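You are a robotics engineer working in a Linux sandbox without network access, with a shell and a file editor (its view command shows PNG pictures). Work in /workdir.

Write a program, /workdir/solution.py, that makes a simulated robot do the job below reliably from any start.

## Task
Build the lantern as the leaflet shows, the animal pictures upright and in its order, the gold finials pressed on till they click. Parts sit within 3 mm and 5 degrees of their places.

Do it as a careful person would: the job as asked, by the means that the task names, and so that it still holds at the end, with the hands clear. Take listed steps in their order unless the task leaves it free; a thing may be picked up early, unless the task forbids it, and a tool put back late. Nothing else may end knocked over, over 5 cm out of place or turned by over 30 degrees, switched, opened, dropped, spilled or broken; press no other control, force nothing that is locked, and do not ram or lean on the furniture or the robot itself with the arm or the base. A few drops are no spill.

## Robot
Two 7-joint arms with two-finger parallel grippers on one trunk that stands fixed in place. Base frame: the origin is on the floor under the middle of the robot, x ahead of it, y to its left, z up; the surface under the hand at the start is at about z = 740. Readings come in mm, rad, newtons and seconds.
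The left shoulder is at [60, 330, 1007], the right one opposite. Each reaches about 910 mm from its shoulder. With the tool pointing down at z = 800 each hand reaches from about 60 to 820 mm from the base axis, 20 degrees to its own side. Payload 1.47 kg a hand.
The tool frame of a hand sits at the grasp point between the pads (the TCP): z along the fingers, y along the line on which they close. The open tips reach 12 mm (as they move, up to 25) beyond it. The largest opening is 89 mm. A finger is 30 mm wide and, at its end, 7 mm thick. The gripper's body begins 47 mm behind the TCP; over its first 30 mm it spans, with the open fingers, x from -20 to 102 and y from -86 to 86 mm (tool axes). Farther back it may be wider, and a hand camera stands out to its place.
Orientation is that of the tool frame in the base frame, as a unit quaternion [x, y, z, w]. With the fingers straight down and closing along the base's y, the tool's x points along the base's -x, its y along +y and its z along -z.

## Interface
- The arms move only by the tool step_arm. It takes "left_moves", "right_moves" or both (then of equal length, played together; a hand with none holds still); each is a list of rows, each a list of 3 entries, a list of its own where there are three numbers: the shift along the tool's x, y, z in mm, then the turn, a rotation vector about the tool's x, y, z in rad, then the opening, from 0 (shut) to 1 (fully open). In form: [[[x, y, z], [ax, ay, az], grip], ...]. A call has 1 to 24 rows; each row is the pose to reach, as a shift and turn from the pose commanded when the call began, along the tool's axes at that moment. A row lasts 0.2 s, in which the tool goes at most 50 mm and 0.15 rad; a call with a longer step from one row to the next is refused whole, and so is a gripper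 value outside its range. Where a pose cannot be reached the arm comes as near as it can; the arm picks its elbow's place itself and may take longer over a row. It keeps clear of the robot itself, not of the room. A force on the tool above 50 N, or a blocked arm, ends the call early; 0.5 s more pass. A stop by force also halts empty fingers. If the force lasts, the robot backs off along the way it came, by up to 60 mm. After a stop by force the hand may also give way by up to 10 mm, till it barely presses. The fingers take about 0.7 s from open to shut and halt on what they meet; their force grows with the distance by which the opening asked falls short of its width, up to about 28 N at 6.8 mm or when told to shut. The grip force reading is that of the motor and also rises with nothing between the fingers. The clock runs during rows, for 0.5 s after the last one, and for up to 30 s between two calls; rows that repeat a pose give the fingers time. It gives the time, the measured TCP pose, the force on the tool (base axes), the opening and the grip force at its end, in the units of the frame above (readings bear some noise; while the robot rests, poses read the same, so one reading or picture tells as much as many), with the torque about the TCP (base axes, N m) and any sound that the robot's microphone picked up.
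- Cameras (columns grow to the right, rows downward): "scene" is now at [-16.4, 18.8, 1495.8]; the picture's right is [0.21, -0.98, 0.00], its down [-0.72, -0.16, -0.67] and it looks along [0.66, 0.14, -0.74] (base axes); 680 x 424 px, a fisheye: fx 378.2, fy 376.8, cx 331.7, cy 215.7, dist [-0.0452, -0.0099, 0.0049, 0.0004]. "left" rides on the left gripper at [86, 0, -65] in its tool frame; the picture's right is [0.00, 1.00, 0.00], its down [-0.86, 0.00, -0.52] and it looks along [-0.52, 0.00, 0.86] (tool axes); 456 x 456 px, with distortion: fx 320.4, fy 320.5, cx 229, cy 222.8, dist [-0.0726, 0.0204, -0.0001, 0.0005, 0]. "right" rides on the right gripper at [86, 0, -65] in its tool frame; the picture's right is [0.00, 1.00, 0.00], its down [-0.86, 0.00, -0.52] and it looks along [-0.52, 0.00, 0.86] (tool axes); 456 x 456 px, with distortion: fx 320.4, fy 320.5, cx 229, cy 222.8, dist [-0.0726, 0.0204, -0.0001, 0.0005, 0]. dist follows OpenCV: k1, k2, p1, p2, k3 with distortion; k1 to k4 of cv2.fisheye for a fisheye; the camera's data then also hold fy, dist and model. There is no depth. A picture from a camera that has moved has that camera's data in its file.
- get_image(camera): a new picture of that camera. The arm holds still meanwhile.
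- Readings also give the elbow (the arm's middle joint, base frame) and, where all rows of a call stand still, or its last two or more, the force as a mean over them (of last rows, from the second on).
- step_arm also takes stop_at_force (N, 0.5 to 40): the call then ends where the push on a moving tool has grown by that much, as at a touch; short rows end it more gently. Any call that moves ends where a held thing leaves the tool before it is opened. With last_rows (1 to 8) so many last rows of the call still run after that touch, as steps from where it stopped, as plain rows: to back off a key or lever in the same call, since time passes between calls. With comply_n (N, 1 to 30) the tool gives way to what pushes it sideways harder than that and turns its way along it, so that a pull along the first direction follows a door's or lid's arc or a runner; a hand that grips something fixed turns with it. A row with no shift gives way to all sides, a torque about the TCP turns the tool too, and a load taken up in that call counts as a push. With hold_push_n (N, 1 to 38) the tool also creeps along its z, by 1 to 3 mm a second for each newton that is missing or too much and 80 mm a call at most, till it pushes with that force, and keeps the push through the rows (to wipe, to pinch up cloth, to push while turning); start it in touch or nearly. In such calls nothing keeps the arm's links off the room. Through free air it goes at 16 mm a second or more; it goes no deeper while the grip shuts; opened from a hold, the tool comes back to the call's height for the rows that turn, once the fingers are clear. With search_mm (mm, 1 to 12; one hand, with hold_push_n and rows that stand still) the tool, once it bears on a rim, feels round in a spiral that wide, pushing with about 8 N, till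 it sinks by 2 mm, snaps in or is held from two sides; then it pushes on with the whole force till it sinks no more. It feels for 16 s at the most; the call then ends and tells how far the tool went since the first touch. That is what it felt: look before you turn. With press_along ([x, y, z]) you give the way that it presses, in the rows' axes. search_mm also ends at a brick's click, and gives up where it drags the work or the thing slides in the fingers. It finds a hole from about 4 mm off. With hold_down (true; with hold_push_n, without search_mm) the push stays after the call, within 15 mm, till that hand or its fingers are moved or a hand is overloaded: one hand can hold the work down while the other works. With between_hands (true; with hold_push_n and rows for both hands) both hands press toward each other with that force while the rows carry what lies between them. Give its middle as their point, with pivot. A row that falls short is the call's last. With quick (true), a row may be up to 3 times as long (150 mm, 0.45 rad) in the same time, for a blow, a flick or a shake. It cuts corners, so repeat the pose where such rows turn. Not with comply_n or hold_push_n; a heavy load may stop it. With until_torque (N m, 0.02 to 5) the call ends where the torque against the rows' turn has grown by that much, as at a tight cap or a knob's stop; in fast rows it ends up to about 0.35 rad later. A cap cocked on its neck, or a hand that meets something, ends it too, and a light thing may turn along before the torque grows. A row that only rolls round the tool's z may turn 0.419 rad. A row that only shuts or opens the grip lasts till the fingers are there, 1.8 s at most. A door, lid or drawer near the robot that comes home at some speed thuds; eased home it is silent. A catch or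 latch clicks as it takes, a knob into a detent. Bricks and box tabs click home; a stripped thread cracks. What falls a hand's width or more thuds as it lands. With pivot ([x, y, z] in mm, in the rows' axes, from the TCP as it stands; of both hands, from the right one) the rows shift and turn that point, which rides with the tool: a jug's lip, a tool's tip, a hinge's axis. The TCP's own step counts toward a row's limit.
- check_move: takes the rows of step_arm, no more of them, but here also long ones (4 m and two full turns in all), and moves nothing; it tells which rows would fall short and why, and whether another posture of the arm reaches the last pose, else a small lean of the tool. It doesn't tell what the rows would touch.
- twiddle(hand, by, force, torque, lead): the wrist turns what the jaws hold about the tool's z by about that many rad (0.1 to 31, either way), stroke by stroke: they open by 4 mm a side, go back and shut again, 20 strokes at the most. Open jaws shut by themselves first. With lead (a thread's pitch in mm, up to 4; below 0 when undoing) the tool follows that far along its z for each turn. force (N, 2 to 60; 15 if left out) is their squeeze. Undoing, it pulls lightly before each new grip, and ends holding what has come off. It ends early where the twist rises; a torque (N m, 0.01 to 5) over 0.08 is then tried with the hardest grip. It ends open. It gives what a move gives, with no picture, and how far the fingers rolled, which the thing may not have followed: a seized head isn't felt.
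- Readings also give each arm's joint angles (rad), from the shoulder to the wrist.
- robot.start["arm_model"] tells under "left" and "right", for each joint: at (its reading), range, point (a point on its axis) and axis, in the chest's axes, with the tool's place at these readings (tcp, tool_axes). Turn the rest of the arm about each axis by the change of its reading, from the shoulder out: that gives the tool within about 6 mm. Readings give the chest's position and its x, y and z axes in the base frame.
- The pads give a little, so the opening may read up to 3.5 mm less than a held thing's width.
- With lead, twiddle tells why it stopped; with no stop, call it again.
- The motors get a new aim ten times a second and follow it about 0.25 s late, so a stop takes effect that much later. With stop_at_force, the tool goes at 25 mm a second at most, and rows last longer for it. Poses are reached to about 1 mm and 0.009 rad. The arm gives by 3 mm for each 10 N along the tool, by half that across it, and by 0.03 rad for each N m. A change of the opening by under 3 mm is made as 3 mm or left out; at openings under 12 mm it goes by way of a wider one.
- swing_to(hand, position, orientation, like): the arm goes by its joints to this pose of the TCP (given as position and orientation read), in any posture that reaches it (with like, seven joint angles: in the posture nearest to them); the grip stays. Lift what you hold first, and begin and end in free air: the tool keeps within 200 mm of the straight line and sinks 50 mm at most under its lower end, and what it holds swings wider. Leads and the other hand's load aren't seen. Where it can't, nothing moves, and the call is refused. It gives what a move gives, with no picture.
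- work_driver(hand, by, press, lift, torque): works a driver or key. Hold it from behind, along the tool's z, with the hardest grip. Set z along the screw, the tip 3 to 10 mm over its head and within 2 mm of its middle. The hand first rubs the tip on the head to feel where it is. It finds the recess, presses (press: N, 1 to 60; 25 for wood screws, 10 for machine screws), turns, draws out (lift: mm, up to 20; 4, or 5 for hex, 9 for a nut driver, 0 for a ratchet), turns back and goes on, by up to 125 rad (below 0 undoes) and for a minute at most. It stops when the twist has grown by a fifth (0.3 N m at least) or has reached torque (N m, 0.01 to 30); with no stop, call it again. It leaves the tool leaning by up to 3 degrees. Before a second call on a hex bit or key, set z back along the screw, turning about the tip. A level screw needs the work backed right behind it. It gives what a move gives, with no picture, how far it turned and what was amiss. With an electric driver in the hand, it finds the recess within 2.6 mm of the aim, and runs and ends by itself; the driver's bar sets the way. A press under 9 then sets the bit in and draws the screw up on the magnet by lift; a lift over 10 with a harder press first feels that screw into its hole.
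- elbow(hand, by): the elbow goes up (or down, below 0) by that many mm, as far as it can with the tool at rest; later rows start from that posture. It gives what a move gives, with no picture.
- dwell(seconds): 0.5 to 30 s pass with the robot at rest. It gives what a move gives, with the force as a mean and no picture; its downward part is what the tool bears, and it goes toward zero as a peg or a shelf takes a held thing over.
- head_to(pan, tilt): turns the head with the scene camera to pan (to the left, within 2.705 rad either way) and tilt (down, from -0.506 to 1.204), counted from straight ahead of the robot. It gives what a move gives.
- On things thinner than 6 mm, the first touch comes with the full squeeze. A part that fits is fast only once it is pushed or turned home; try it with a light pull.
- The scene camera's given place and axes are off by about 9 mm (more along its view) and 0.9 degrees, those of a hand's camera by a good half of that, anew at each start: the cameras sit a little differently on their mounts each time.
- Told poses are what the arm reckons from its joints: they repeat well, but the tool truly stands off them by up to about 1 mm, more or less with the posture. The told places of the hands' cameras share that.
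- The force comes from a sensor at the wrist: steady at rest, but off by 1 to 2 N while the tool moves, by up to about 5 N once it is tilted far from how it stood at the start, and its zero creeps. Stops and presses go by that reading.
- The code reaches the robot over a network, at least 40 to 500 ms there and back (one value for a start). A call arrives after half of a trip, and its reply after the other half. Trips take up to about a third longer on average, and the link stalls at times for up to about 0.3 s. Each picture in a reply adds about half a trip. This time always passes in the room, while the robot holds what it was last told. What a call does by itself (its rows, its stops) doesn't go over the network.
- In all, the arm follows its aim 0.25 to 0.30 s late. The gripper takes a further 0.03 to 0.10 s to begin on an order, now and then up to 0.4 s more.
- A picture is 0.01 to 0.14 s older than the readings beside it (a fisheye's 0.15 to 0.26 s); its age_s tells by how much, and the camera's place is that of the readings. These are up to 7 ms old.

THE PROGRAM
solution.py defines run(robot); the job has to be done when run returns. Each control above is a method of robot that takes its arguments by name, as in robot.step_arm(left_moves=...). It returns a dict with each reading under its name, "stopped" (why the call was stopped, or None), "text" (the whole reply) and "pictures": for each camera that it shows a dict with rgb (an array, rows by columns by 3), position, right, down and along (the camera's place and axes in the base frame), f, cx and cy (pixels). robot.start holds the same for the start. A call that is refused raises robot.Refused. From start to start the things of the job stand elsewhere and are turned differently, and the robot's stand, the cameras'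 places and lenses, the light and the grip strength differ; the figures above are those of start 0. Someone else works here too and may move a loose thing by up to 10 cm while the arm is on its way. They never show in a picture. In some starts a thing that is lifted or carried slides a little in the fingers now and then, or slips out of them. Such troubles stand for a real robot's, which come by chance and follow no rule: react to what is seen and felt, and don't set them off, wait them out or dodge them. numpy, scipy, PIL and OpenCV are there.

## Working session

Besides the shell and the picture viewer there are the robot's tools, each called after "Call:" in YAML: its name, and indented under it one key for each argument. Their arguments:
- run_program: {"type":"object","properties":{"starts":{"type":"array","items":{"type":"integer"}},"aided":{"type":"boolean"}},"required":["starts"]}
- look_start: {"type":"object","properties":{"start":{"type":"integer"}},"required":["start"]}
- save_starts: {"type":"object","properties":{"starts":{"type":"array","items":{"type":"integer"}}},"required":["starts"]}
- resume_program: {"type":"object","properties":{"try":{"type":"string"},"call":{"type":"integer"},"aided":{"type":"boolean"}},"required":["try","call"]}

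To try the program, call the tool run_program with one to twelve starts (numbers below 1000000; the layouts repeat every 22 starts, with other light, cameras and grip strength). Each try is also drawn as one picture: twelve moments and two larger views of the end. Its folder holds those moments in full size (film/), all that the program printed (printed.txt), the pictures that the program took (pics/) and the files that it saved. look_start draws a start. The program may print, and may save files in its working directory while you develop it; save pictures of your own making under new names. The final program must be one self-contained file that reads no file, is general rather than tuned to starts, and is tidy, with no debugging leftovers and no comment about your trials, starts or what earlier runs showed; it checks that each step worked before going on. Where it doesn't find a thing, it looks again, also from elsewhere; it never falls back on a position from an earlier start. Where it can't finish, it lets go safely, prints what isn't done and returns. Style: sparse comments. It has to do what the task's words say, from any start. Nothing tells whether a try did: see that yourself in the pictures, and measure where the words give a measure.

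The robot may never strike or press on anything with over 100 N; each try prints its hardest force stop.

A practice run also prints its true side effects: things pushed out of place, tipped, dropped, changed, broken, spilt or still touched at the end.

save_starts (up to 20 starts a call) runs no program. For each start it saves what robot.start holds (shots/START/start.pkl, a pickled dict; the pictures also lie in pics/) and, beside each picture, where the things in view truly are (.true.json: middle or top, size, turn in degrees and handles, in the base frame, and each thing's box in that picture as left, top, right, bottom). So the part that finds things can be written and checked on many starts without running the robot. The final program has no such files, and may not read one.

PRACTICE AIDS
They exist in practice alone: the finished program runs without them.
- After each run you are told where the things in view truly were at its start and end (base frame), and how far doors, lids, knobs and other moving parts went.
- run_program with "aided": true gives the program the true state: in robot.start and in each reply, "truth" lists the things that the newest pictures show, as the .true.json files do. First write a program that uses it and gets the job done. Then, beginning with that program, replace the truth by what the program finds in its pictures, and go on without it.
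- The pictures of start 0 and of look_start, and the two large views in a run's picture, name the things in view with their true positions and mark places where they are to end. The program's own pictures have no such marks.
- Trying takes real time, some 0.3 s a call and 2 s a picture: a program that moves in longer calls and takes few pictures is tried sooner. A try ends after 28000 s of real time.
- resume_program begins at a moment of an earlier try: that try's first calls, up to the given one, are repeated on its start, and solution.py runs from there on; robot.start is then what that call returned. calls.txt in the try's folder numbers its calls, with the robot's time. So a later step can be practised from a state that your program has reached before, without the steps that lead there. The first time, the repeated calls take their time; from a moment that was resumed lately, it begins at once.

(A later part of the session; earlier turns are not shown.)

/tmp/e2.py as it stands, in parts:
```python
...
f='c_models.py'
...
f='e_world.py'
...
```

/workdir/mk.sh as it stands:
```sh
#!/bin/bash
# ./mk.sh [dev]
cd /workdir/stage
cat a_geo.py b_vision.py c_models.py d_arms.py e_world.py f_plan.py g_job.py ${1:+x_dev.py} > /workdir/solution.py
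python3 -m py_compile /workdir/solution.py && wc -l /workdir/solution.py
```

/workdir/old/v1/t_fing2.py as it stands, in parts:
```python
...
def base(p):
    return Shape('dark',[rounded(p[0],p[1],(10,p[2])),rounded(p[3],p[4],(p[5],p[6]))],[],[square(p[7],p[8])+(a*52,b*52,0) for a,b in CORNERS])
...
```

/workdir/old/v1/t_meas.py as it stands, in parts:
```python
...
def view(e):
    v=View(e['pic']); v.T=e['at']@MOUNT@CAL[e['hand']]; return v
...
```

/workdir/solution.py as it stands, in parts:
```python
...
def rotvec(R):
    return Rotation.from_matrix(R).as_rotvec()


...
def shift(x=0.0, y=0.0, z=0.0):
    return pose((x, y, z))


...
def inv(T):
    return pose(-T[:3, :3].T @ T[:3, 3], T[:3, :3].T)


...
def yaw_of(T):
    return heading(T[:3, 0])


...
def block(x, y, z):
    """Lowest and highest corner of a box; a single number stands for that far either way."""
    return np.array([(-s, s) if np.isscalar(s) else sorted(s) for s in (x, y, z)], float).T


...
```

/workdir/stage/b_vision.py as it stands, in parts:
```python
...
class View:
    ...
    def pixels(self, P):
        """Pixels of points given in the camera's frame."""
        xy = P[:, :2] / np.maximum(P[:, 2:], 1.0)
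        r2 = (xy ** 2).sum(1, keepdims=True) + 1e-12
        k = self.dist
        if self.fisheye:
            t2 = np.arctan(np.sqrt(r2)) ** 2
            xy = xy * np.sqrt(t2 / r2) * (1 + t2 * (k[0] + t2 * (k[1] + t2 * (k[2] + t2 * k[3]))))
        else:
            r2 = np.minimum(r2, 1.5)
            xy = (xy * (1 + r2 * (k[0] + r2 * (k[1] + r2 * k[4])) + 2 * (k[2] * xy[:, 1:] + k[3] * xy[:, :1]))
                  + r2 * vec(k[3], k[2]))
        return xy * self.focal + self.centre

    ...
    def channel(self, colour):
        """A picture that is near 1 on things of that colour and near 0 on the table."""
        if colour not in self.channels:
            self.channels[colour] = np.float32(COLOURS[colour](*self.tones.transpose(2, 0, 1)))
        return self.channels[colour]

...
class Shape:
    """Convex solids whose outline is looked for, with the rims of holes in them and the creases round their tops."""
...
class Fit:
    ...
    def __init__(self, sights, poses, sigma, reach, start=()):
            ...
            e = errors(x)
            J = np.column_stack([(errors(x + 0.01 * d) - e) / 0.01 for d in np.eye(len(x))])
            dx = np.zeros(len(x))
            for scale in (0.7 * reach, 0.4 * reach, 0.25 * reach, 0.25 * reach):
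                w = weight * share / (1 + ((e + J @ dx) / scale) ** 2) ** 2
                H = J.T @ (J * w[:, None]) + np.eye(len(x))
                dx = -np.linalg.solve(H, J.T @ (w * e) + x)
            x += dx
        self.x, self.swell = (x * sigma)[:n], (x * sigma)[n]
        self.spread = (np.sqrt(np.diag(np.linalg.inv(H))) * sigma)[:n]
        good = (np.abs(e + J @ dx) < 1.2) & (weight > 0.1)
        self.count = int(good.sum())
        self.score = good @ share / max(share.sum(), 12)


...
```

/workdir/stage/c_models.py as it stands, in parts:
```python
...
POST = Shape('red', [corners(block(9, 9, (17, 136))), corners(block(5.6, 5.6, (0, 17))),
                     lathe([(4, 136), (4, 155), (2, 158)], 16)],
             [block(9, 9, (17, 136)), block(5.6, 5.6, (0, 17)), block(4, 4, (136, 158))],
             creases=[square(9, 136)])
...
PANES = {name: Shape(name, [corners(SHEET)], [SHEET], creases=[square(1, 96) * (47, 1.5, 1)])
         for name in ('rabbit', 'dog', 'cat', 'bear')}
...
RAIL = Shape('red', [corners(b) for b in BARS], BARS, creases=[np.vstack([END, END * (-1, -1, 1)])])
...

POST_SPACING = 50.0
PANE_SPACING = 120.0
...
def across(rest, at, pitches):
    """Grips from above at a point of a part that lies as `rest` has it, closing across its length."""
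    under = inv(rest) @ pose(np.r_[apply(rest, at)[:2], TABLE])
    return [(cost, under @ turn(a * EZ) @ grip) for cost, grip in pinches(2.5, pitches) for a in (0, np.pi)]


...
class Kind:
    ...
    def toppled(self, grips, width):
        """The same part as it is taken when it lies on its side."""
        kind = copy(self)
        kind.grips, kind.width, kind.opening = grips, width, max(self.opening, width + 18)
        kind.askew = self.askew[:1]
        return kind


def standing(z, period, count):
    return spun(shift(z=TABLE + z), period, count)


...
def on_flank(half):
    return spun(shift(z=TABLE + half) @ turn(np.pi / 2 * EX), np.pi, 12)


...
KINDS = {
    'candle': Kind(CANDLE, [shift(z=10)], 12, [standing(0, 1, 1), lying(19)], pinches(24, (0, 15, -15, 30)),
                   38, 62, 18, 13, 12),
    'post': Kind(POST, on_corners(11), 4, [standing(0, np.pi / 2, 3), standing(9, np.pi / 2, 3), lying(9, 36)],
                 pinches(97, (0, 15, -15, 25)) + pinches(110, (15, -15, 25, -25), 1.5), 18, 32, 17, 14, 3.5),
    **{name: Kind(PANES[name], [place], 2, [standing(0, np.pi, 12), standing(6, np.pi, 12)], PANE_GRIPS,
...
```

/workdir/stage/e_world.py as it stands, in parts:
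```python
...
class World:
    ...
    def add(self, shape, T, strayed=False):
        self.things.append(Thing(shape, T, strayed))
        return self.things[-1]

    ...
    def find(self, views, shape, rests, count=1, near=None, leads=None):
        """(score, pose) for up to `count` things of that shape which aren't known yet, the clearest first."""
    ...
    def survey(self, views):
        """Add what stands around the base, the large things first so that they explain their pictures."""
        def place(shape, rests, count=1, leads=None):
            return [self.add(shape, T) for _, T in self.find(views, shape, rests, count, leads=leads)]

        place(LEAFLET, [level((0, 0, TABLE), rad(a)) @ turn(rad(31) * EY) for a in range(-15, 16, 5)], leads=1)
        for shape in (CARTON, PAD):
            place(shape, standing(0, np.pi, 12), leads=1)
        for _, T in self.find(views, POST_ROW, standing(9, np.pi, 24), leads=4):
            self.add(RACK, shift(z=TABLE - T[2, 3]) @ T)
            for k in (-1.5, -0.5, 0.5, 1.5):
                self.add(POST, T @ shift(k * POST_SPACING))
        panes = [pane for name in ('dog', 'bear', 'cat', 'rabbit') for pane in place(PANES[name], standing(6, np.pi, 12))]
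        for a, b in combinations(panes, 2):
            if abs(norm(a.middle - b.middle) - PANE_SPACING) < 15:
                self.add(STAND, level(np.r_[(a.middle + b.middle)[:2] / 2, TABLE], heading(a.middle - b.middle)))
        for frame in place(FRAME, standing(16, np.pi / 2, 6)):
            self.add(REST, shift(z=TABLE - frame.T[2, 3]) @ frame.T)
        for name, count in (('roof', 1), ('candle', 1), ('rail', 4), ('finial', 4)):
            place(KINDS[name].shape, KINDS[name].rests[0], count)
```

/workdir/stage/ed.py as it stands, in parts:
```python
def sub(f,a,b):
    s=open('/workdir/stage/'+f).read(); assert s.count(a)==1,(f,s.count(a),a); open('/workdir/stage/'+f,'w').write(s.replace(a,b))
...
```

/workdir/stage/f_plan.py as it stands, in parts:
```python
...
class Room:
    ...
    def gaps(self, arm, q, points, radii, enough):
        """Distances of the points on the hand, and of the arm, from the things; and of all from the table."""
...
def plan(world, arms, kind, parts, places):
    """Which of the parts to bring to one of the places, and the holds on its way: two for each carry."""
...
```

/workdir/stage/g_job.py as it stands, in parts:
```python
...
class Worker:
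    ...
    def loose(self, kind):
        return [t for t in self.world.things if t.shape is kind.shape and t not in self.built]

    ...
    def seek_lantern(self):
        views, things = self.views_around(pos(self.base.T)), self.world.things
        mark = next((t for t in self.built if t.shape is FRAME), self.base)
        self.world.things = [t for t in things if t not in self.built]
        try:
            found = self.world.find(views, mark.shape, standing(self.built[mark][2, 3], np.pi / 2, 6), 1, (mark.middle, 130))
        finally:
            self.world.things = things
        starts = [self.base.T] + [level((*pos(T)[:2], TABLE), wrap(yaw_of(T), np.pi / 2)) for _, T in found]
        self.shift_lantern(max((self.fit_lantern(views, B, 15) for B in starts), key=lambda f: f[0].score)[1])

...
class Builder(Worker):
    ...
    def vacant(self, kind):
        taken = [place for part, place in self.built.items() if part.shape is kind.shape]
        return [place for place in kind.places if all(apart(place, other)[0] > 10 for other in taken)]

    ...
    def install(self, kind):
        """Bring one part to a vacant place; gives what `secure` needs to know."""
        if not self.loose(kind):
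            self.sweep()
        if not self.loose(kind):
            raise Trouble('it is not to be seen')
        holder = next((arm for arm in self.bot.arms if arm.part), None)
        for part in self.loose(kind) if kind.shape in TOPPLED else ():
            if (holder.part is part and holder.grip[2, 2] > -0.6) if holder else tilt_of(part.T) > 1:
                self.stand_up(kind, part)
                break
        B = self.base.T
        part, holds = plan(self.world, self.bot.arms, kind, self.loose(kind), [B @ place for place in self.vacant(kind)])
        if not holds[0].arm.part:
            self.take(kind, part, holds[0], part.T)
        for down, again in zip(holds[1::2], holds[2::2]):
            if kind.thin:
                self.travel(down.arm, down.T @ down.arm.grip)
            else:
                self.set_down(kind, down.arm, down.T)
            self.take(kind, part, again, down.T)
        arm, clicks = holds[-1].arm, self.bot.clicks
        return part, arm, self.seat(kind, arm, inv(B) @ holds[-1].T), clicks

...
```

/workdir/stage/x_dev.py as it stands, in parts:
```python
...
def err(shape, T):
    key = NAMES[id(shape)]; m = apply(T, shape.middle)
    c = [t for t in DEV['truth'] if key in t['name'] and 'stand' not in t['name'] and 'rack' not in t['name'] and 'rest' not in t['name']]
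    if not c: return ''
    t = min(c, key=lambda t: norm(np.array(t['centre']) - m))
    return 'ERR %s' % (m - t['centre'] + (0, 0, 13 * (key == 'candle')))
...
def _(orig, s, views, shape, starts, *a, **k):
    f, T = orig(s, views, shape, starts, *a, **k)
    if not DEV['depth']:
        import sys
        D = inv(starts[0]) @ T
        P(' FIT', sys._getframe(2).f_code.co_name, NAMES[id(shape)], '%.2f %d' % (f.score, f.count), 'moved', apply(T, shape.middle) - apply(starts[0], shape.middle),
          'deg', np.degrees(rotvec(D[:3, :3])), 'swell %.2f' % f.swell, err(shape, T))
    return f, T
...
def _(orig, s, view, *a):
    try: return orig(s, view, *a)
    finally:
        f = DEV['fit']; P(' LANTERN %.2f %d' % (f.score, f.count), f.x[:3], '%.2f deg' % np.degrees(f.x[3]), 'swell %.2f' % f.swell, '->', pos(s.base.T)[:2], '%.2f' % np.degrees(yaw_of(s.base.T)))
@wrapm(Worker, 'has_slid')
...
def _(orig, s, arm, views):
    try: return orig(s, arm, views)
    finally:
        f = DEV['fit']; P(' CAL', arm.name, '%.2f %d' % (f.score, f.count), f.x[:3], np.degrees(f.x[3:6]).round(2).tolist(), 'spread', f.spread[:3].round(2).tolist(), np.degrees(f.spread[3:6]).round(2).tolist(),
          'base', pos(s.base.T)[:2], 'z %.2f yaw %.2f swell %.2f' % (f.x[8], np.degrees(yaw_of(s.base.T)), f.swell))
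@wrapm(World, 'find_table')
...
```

```bash
cd /workdir/stage && cat ed.py && cat > /tmp/e1.py <<'EOF'
from ed import *
sub('b_vision.py', """        self.x, self.swell = (x * sigma)[:n], (x * sigma)[n]
        self.spread = (np.sqrt(np.diag(np.linalg.inv(H))) * sigma)[:n]
""", """        self.x = (x * sigma)[:n]
""")
sub('x_dev.py', """'deg', np.degrees(rotvec(D[:3, :3])), 'swell %.2f' % f.swell, err(shape, T))""", """'deg', np.degrees(rotvec(D[:3, :3])), err(shape, T))""")
sub('x_dev.py', """'swell %.2f' % f.swell, '->',""", """'->',""")
sub('x_dev.py', """ 'spread', f.spread[:3].round(2).tolist(), np.degrees(f.spread[3:6]).round(2).tolist(),""", "")
sub('x_dev.py', """'z %.2f yaw %.2f swell %.2f' % (f.x[8], np.degrees(yaw_of(s.base.T)), f.swell))""", """'z %.2f yaw %.2f' % (f.x[8], np.degrees(yaw_of(s.base.T))))""")
EOF
PYTHONPATH=. python3 /tmp/e1.py; grep -n "swell\|spread" *.py | grep -v "^t[0-9]" ; cd .. && ./mk.sh && awk 'length>120{print FILENAME": "FNR": "length}' solution.py; cat sm.py
```

```text
def sub(f,a,b):
    s=open('/workdir/stage/'+f).read(); assert s.count(a)==1,(f,s.count(a),a); open('/workdir/stage/'+f,'w').write(s.replace(a,b))
def cut(f,a,b,new):
    """replace from start of a up to (not including) b"""
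    s=open('/workdir/stage/'+f).read(); i=s.index(a); j=s.index(b,i) if b else len(s); open('/workdir/stage/'+f,'w').write(s[:i]+new+s[j:])
a_geo.py:160:    """Points spread over the faces of boxes."""
b_vision.py:92:        spread = vec(0.07, 0.12, 1.0) if self.settled else vec(0.17, 0.24, 0.9)
b_vision.py:93:        wooden = (np.abs(tones - self.wood) < spread).all(1)
b_vision.py:250:    poses(x) gives for each sight its shape's pose in the camera's frame. Blur may swell its outline a little.
1849 /workdir/solution.py
solution.py: 243: 121
solution.py: 421: 121
solution.py: 498: 123
solution.py: 520: 121
solution.py: 612: 126
solution.py: 724: 124
solution.py: 1049: 122
solution.py: 1217: 122
solution.py: 1459: 125
solution.py: 1538: 122
solution.py: 1776: 121
import sys,re,glob
for d in sorted(sum([glob.glob('/workdir/runs/%s*'%a) for a in sys.argv[1:]],[])):
    out=[];cur=None
    for l in open(d+'/log.txt'):
        w=l.split()
        if not w: continue
        if w[0]=='PLAN': out.append(' '+w[1][:3]+('*' if l.count("'")>4 else ''))
        elif w[0]=='LOWER': out.append(':%.0f'%float(w[5]))
        elif w[0]=='PRESS': out.append('P%.0f%s'%(float(w[4]),'c'*int(w[6])))
        elif w[0]=='SLID': out.append('S'+w[1][0]+re.search(r'\[.*?\]',l).group(0).replace(' ',','))
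        elif w[0]=='NOT': out.append('?')
        elif w[0]=='REFUSED': out.append('R')
        elif w[0]=='!!': out.append('<'+' '.join(w[1:])[:44].split(': ')[-1][:22]+'>')
        elif w[0]=='END' and w[1]=='real': out.append(' '+w[2]+'s')
        elif w[0]=='Traceback': out.append(' EXC')
    print(d.split('/')[-1],''.join(out).replace(':-0',':0'))
```

```bash
cd /workdir && awk 'length>120{print FNR": "$0}' solution.py
```

```text
243:         xy = cv2.fisheye.undistortPoints(uv, K, self.dist[:4]) if self.fisheye else cv2.undistortPoints(uv, K, self.dist)
421:         """For each shift of the pose T, how plainly the edges then show; those upright in the picture may count less."""
498:         self.image, self.clear = (cv2.resize(i, None, fx=1 / self.shrink, fy=1 / self.shrink, interpolation=cv2.INTER_AREA)
520:         (around, rim), (within, share) = ([cv2.matchTemplate(w, np.float32(mask) / max(int(mask.sum()), 1), cv2.TM_CCORR)
612: POST_ROW = Shape('red', [POST.points[s] + (k * POST_SPACING, 0, 0) for k in (-1.5, -0.5, 0.5, 1.5) for s in POST.solids[::2]],
724:     RAIL: KINDS['rail'].toppled([g for x in (36, -36) for g in across(on_flank(6)[0], (x, 0, 11), (15, -15, 30, -30))], 22),
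1049:         panes = [pane for name in ('dog', 'bear', 'cat', 'rabbit') for pane in place(PANES[name], standing(6, np.pi, 12))]
1217:             return min(min(gaps.min(), table) for gaps, table in (self.gaps(arm, q, points, radii, 30) for q in postures))
1459:             found = self.world.find(views, mark.shape, standing(self.built[mark][2, 3], np.pi / 2, 6), 1, (mark.middle, 130))
1538:         fit, T = self.world.fit([view], part.shape, [goal], goal @ middle, (1, 1, 1, 0.015, 0.015, 0.02), 5, [part], True)
1776:         part, holds = plan(self.world, self.bot.arms, kind, self.loose(kind), [B @ place for place in self.vacant(kind)])
```

```bash
cd /workdir/stage && cat > /tmp/e2.py <<'EOF'
from ed import *
sub('b_vision.py', """        xy = cv2.fisheye.undistortPoints(uv, K, self.dist[:4]) if self.fisheye else cv2.undistortPoints(uv, K, self.dist)
""", """        if self.fisheye:
            xy = cv2.fisheye.undistortPoints(uv, K, self.dist[:4])
        else:
            xy = cv2.undistortPoints(uv, K, self.dist)
""")
sub('b_vision.py', "how plainly the edges then show; those upright in the picture may count less.", "how plainly the edges show; those upright in the picture may count less.")
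sub('b_vision.py', """        self.image, self.clear = (cv2.resize(i, None, fx=1 / self.shrink, fy=1 / self.shrink, interpolation=cv2.INTER_AREA)
                                  for i in (np.minimum(view.channel(shape.colour), 1) * clear, clear))
""", """        scale = 1 / self.shrink
        self.image, self.clear = (cv2.resize(i, None, fx=scale, fy=scale, interpolation=cv2.INTER_AREA)
                                  for i in (np.minimum(view.channel(shape.colour), 1) * clear, clear))
""")
sub('b_vision.py', """        (around, rim), (within, share) = ([cv2.matchTemplate(w, np.float32(mask) / max(int(mask.sum()), 1), cv2.TM_CCORR)
                                           for w in windows] for mask in (outer, inner))
""", """        masks = [np.float32(mask) / max(int(mask.sum()), 1) for mask in (outer, inner)]
        around, rim, within, share = (cv2.matchTemplate(w, mask, cv2.TM_CCORR) for mask in masks for w in windows)
""")
sub('c_models.py', """POST_ROW = Shape('red', [POST.points[s] + (k * POST_SPACING, 0, 0) for k in (-1.5, -0.5, 0.5, 1.5) for s in POST.solids[::2]],
                 [block(84, 9, (0, 158))])""", """POST_ROW = Shape('red', [POST.points[s] + (x, 0, 0) for x in POST_SLOTS for s in POST.solids[::2]],
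                 [block(84, 9, (0, 158))])""")
sub('c_models.py', "POST_SPACING = 50.0", "POST_SLOTS = (-75.0, -25.0, 25.0, 75.0)")
sub('e_world.py', """            for k in (-1.5, -0.5, 0.5, 1.5):
                self.add(POST, T @ shift(k * POST_SPACING))
        panes = [pane for name in ('dog', 'bear', 'cat', 'rabbit') for pane in place(PANES[name], standing(6, np.pi, 12))]
""", """            for x in POST_SLOTS:
                self.add(POST, T @ shift(x))
        panes = [pane for name in ('dog', 'bear', 'cat', 'rabbit')
                 for pane in place(PANES[name], standing(6, np.pi, 12))]
""")
sub('c_models.py', """    RAIL: KINDS['rail'].toppled([g for x in (36, -36) for g in across(on_flank(6)[0], (x, 0, 11), (15, -15, 30, -30))], 22),
""", """    RAIL: KINDS['rail'].toppled([g for x in (36, -36)
                                 for g in across(on_flank(6)[0], (x, 0, 11), (15, -15, 30, -30))], 22),
""")
sub('f_plan.py', """            return min(min(gaps.min(), table) for gaps, table in (self.gaps(arm, q, points, radii, 30) for q in postures))
""", """            found = (self.gaps(arm, q, points, radii, 30) for q in postures)
            return min(min(gaps.min(), table) for gaps, table in found)
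""")
sub('g_job.py', """        self.world.things = [t for t in things if t not in self.built]
        try:
            found = self.world.find(views, mark.shape, standing(self.built[mark][2, 3], np.pi / 2, 6), 1, (mark.middle, 130))
""", """        rests = standing(self.built[mark][2, 3], np.pi / 2, 6)
        self.world.things = [t for t in things if t not in self.built]
        try:
            found = self.world.find(views, mark.shape, rests, 1, (mark.middle, 130))
""")
sub('g_job.py', """        fit, T = self.world.fit([view], part.shape, [goal], goal @ middle, (1, 1, 1, 0.015, 0.015, 0.02), 5, [part], True)
""", """        sigma = (1, 1, 1, 0.015, 0.015, 0.02)
        fit, T = self.world.fit([view], part.shape, [goal], goal @ middle, sigma, 5, [part], True)
""")
sub('g_job.py', """        B = self.base.T
        part, holds = plan(self.world, self.bot.arms, kind, self.loose(kind), [B @ place for place in self.vacant(kind)])
""", """        B = self.base.T
        places = [B @ place for place in self.vacant(kind)]
        part, holds = plan(self.world, self.bot.arms, kind, self.loose(kind), places)
""")
EOF
PYTHONPATH=. python3 /tmp/e2.py; grep -n POST_SPACING *.py; cd .. && ./mk.sh && awk 'length>120{print FNR": "$0}' solution.py; python3 -m pyflakes solution.py 2>&1 | head; sed -n 1,72p stage/rp.py
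```

```text
1859 /workdir/solution.py
python3.13: No module named pyflakes
import pickle,glob,sys,os,json
import numpy as np
sys.path.insert(0,'/workdir')
from montage import mont
D=os.path.dirname(os.path.abspath(__file__))
for f in ('a_geo.py','b_vision.py','c_models.py','d_arms.py','e_world.py','f_plan.py','g_job.py'):
    exec(compile(open(D+'/'+f).read(),f,'exec'))
np.set_printoptions(precision=1,suppress=True,linewidth=170)
NAMES={id(k.shape):n for n,k in KINDS.items()}; NAMES.update({id(globals()[n]):n for n in('BASE','LEAFLET','CARTON','PAD','RACK','STAND','REST')})
SHAPES={n:(KINDS[n].shape if n in KINDS else globals()[n]) for n in NAMES.values()}
_st=pickle.load(open('/workdir/shots/0/start.pkl','rb'))
class FakeRobot: start=_st
@lru_cache(8)
def looks(run): return pickle.load(open(glob.glob('/workdir/runs/%s*/looks.pkl'%run)[0],'rb'))
def state(run,i):
    """(worker, view, arm) as at look i"""
    e=looks(run)[i]; w=Builder(FakeRobot()); cam=Camera(); cam.__dict__.update(e['camera'])
    pic=dict(e['pic']); pic['rgb']=cv2.imdecode(pic['rgb'],1)
    w.world.low,w.world.high=e['table']; w.unexplored=[]
    for n,T,place in e['things']:
        t=w.world.add(SHAPES[n],T.copy())
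        if n=='BASE': w.base=t
        if place is not None: w.built[t]=place
    for a,h,(blocks,at),q in zip(w.bot.arms,e['held'],e['hands'],e['q']):
        a.at=a.aim=at; a.q=q; a.gap=a.opening=2*blocks[0][0][1]-2.8*(h is not None and int(run[:3])>22)
        if h is not None: a.part=w.world.things[h]; a.grip=inv(a.part.T)@at
    hands=[(finger_blocks(a.gap+2.8*bool(a.part))+BODY*(a.name!=e['cam']),a.at) for a in w.bot.arms]
    v=View(pic,e['told'],cam,hands); v.truth=e['truth']
    return w,v,{a.name:a for a in w.bot.arms}.get(e['cam'])
def truth(v,shape,T):
    key=NAMES[id(shape)]; m=apply(T,shape.middle)
    c=[t for t in v.truth if key in t['name']]
    return min(c,key=lambda t:norm(np.array(t['centre'])-m)) if c else None
def bgr(view,gamma=0.7): return (255*(np.clip(view.rgb[...,::-1],0,255)/255)**gamma).astype(np.uint8).copy()
def upright(view,im): return im if view.fisheye else im[::-1,::-1].copy()
def draw(sights,Ts,zoom=3,pad=20,crop=True,reach=3,chan=False):
    view=sights[0].view; im=bgr(view)
    if chan: im=cv2.cvtColor(np.uint8(np.clip(view.channel(sights[0].shape.colour)*170,0,255)),cv2.COLOR_GRAY2BGR)
    im=cv2.resize(im,None,fx=zoom,fy=zoom,interpolation=cv2.INTER_CUBIC); alluv=[np.zeros((0,2))]
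    for s,T in zip(sights,Ts):
        M=inv(view.T)@T; s.measure(M,reach)
        if not len(s.points): continue
        uv=view.pixels(apply(M,s.points)); r=s.errors(M); alluv.append(uv)
        for p,d,w in zip(uv,r,s.weight):
            c=(0,255,0) if abs(d)<0.6 and w>0.1 else (0,255,255) if abs(d)<1.2 and w>0.1 else (255,0,255) if w>0.1 else (255,128,0)
            cv2.circle(im,tuple(np.rint((p+0.5)*zoom-0.5).astype(int)),0 if zoom<2 else 1,c,-1)
    uv=np.vstack(alluv)
    if crop and len(uv):
        a=np.maximum((uv.min(0)-pad)*zoom,0).astype(int); b=((uv.max(0)+pad)*zoom).astype(int)
        im=im[a[1]:b[1],a[0]:b[0]]
    return upright(view,im)
def wire(v,groups,im=None,zoom=1,col=(0,255,0)):
    im=cv2.resize(bgr(v),None,fx=zoom,fy=zoom,interpolation=cv2.INTER_CUBIC) if im is None else im
    for blocks,T in groups:
        for b in blocks:
            C=apply(inv(v.T)@T,corners(b))
            for i in range(8):
                for k in (1,2,4):
                    if not i&k:
                        P=C[i]+(C[i|k]-C[i])*np.linspace(0,1,12)[:,None]; P=P[(P[:,2]>5)&(np.hypot(P[:,0],P[:,1])<(1.2 if not v.fisheye else 3)*P[:,2])]
                        if len(P)>1: cv2.polylines(im,[np.rint((v.pixels(P)+0.5)*zoom-0.5).astype(np.int32)],False,col,1)
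    return im
def row(ims,out='/workdir/pics/t.png'):
    h=max(i.shape[0] for i in ims); cv2.imwrite(out,np.hstack([cv2.copyMakeBorder(i,0,h-i.shape[0],0,4,0) for i in ims]))
def grid(run,idx,cols=6,size=300,out='/workdir/pics/t.png'):
    ims=[]
    for i in idx:
        w,v,a=state(run,i); im=upright(v,bgr(v)); ims.append(cv2.resize(im,(size,size*im.shape[0]//im.shape[1]),interpolation=cv2.INTER_AREA))
    mont(ims,out,cols,labels=list(idx))
FITS=[]; _Fit=Fit
class Fit(_Fit):
    def __init__(s,*a,**k): _Fit.__init__(s,*a,**k); FITS.append(s)
```

```bash
cd /workdir && cp -r stage old/v7tidy && ./mk.sh dev
```

```text
1988 /workdir/solution.py
```

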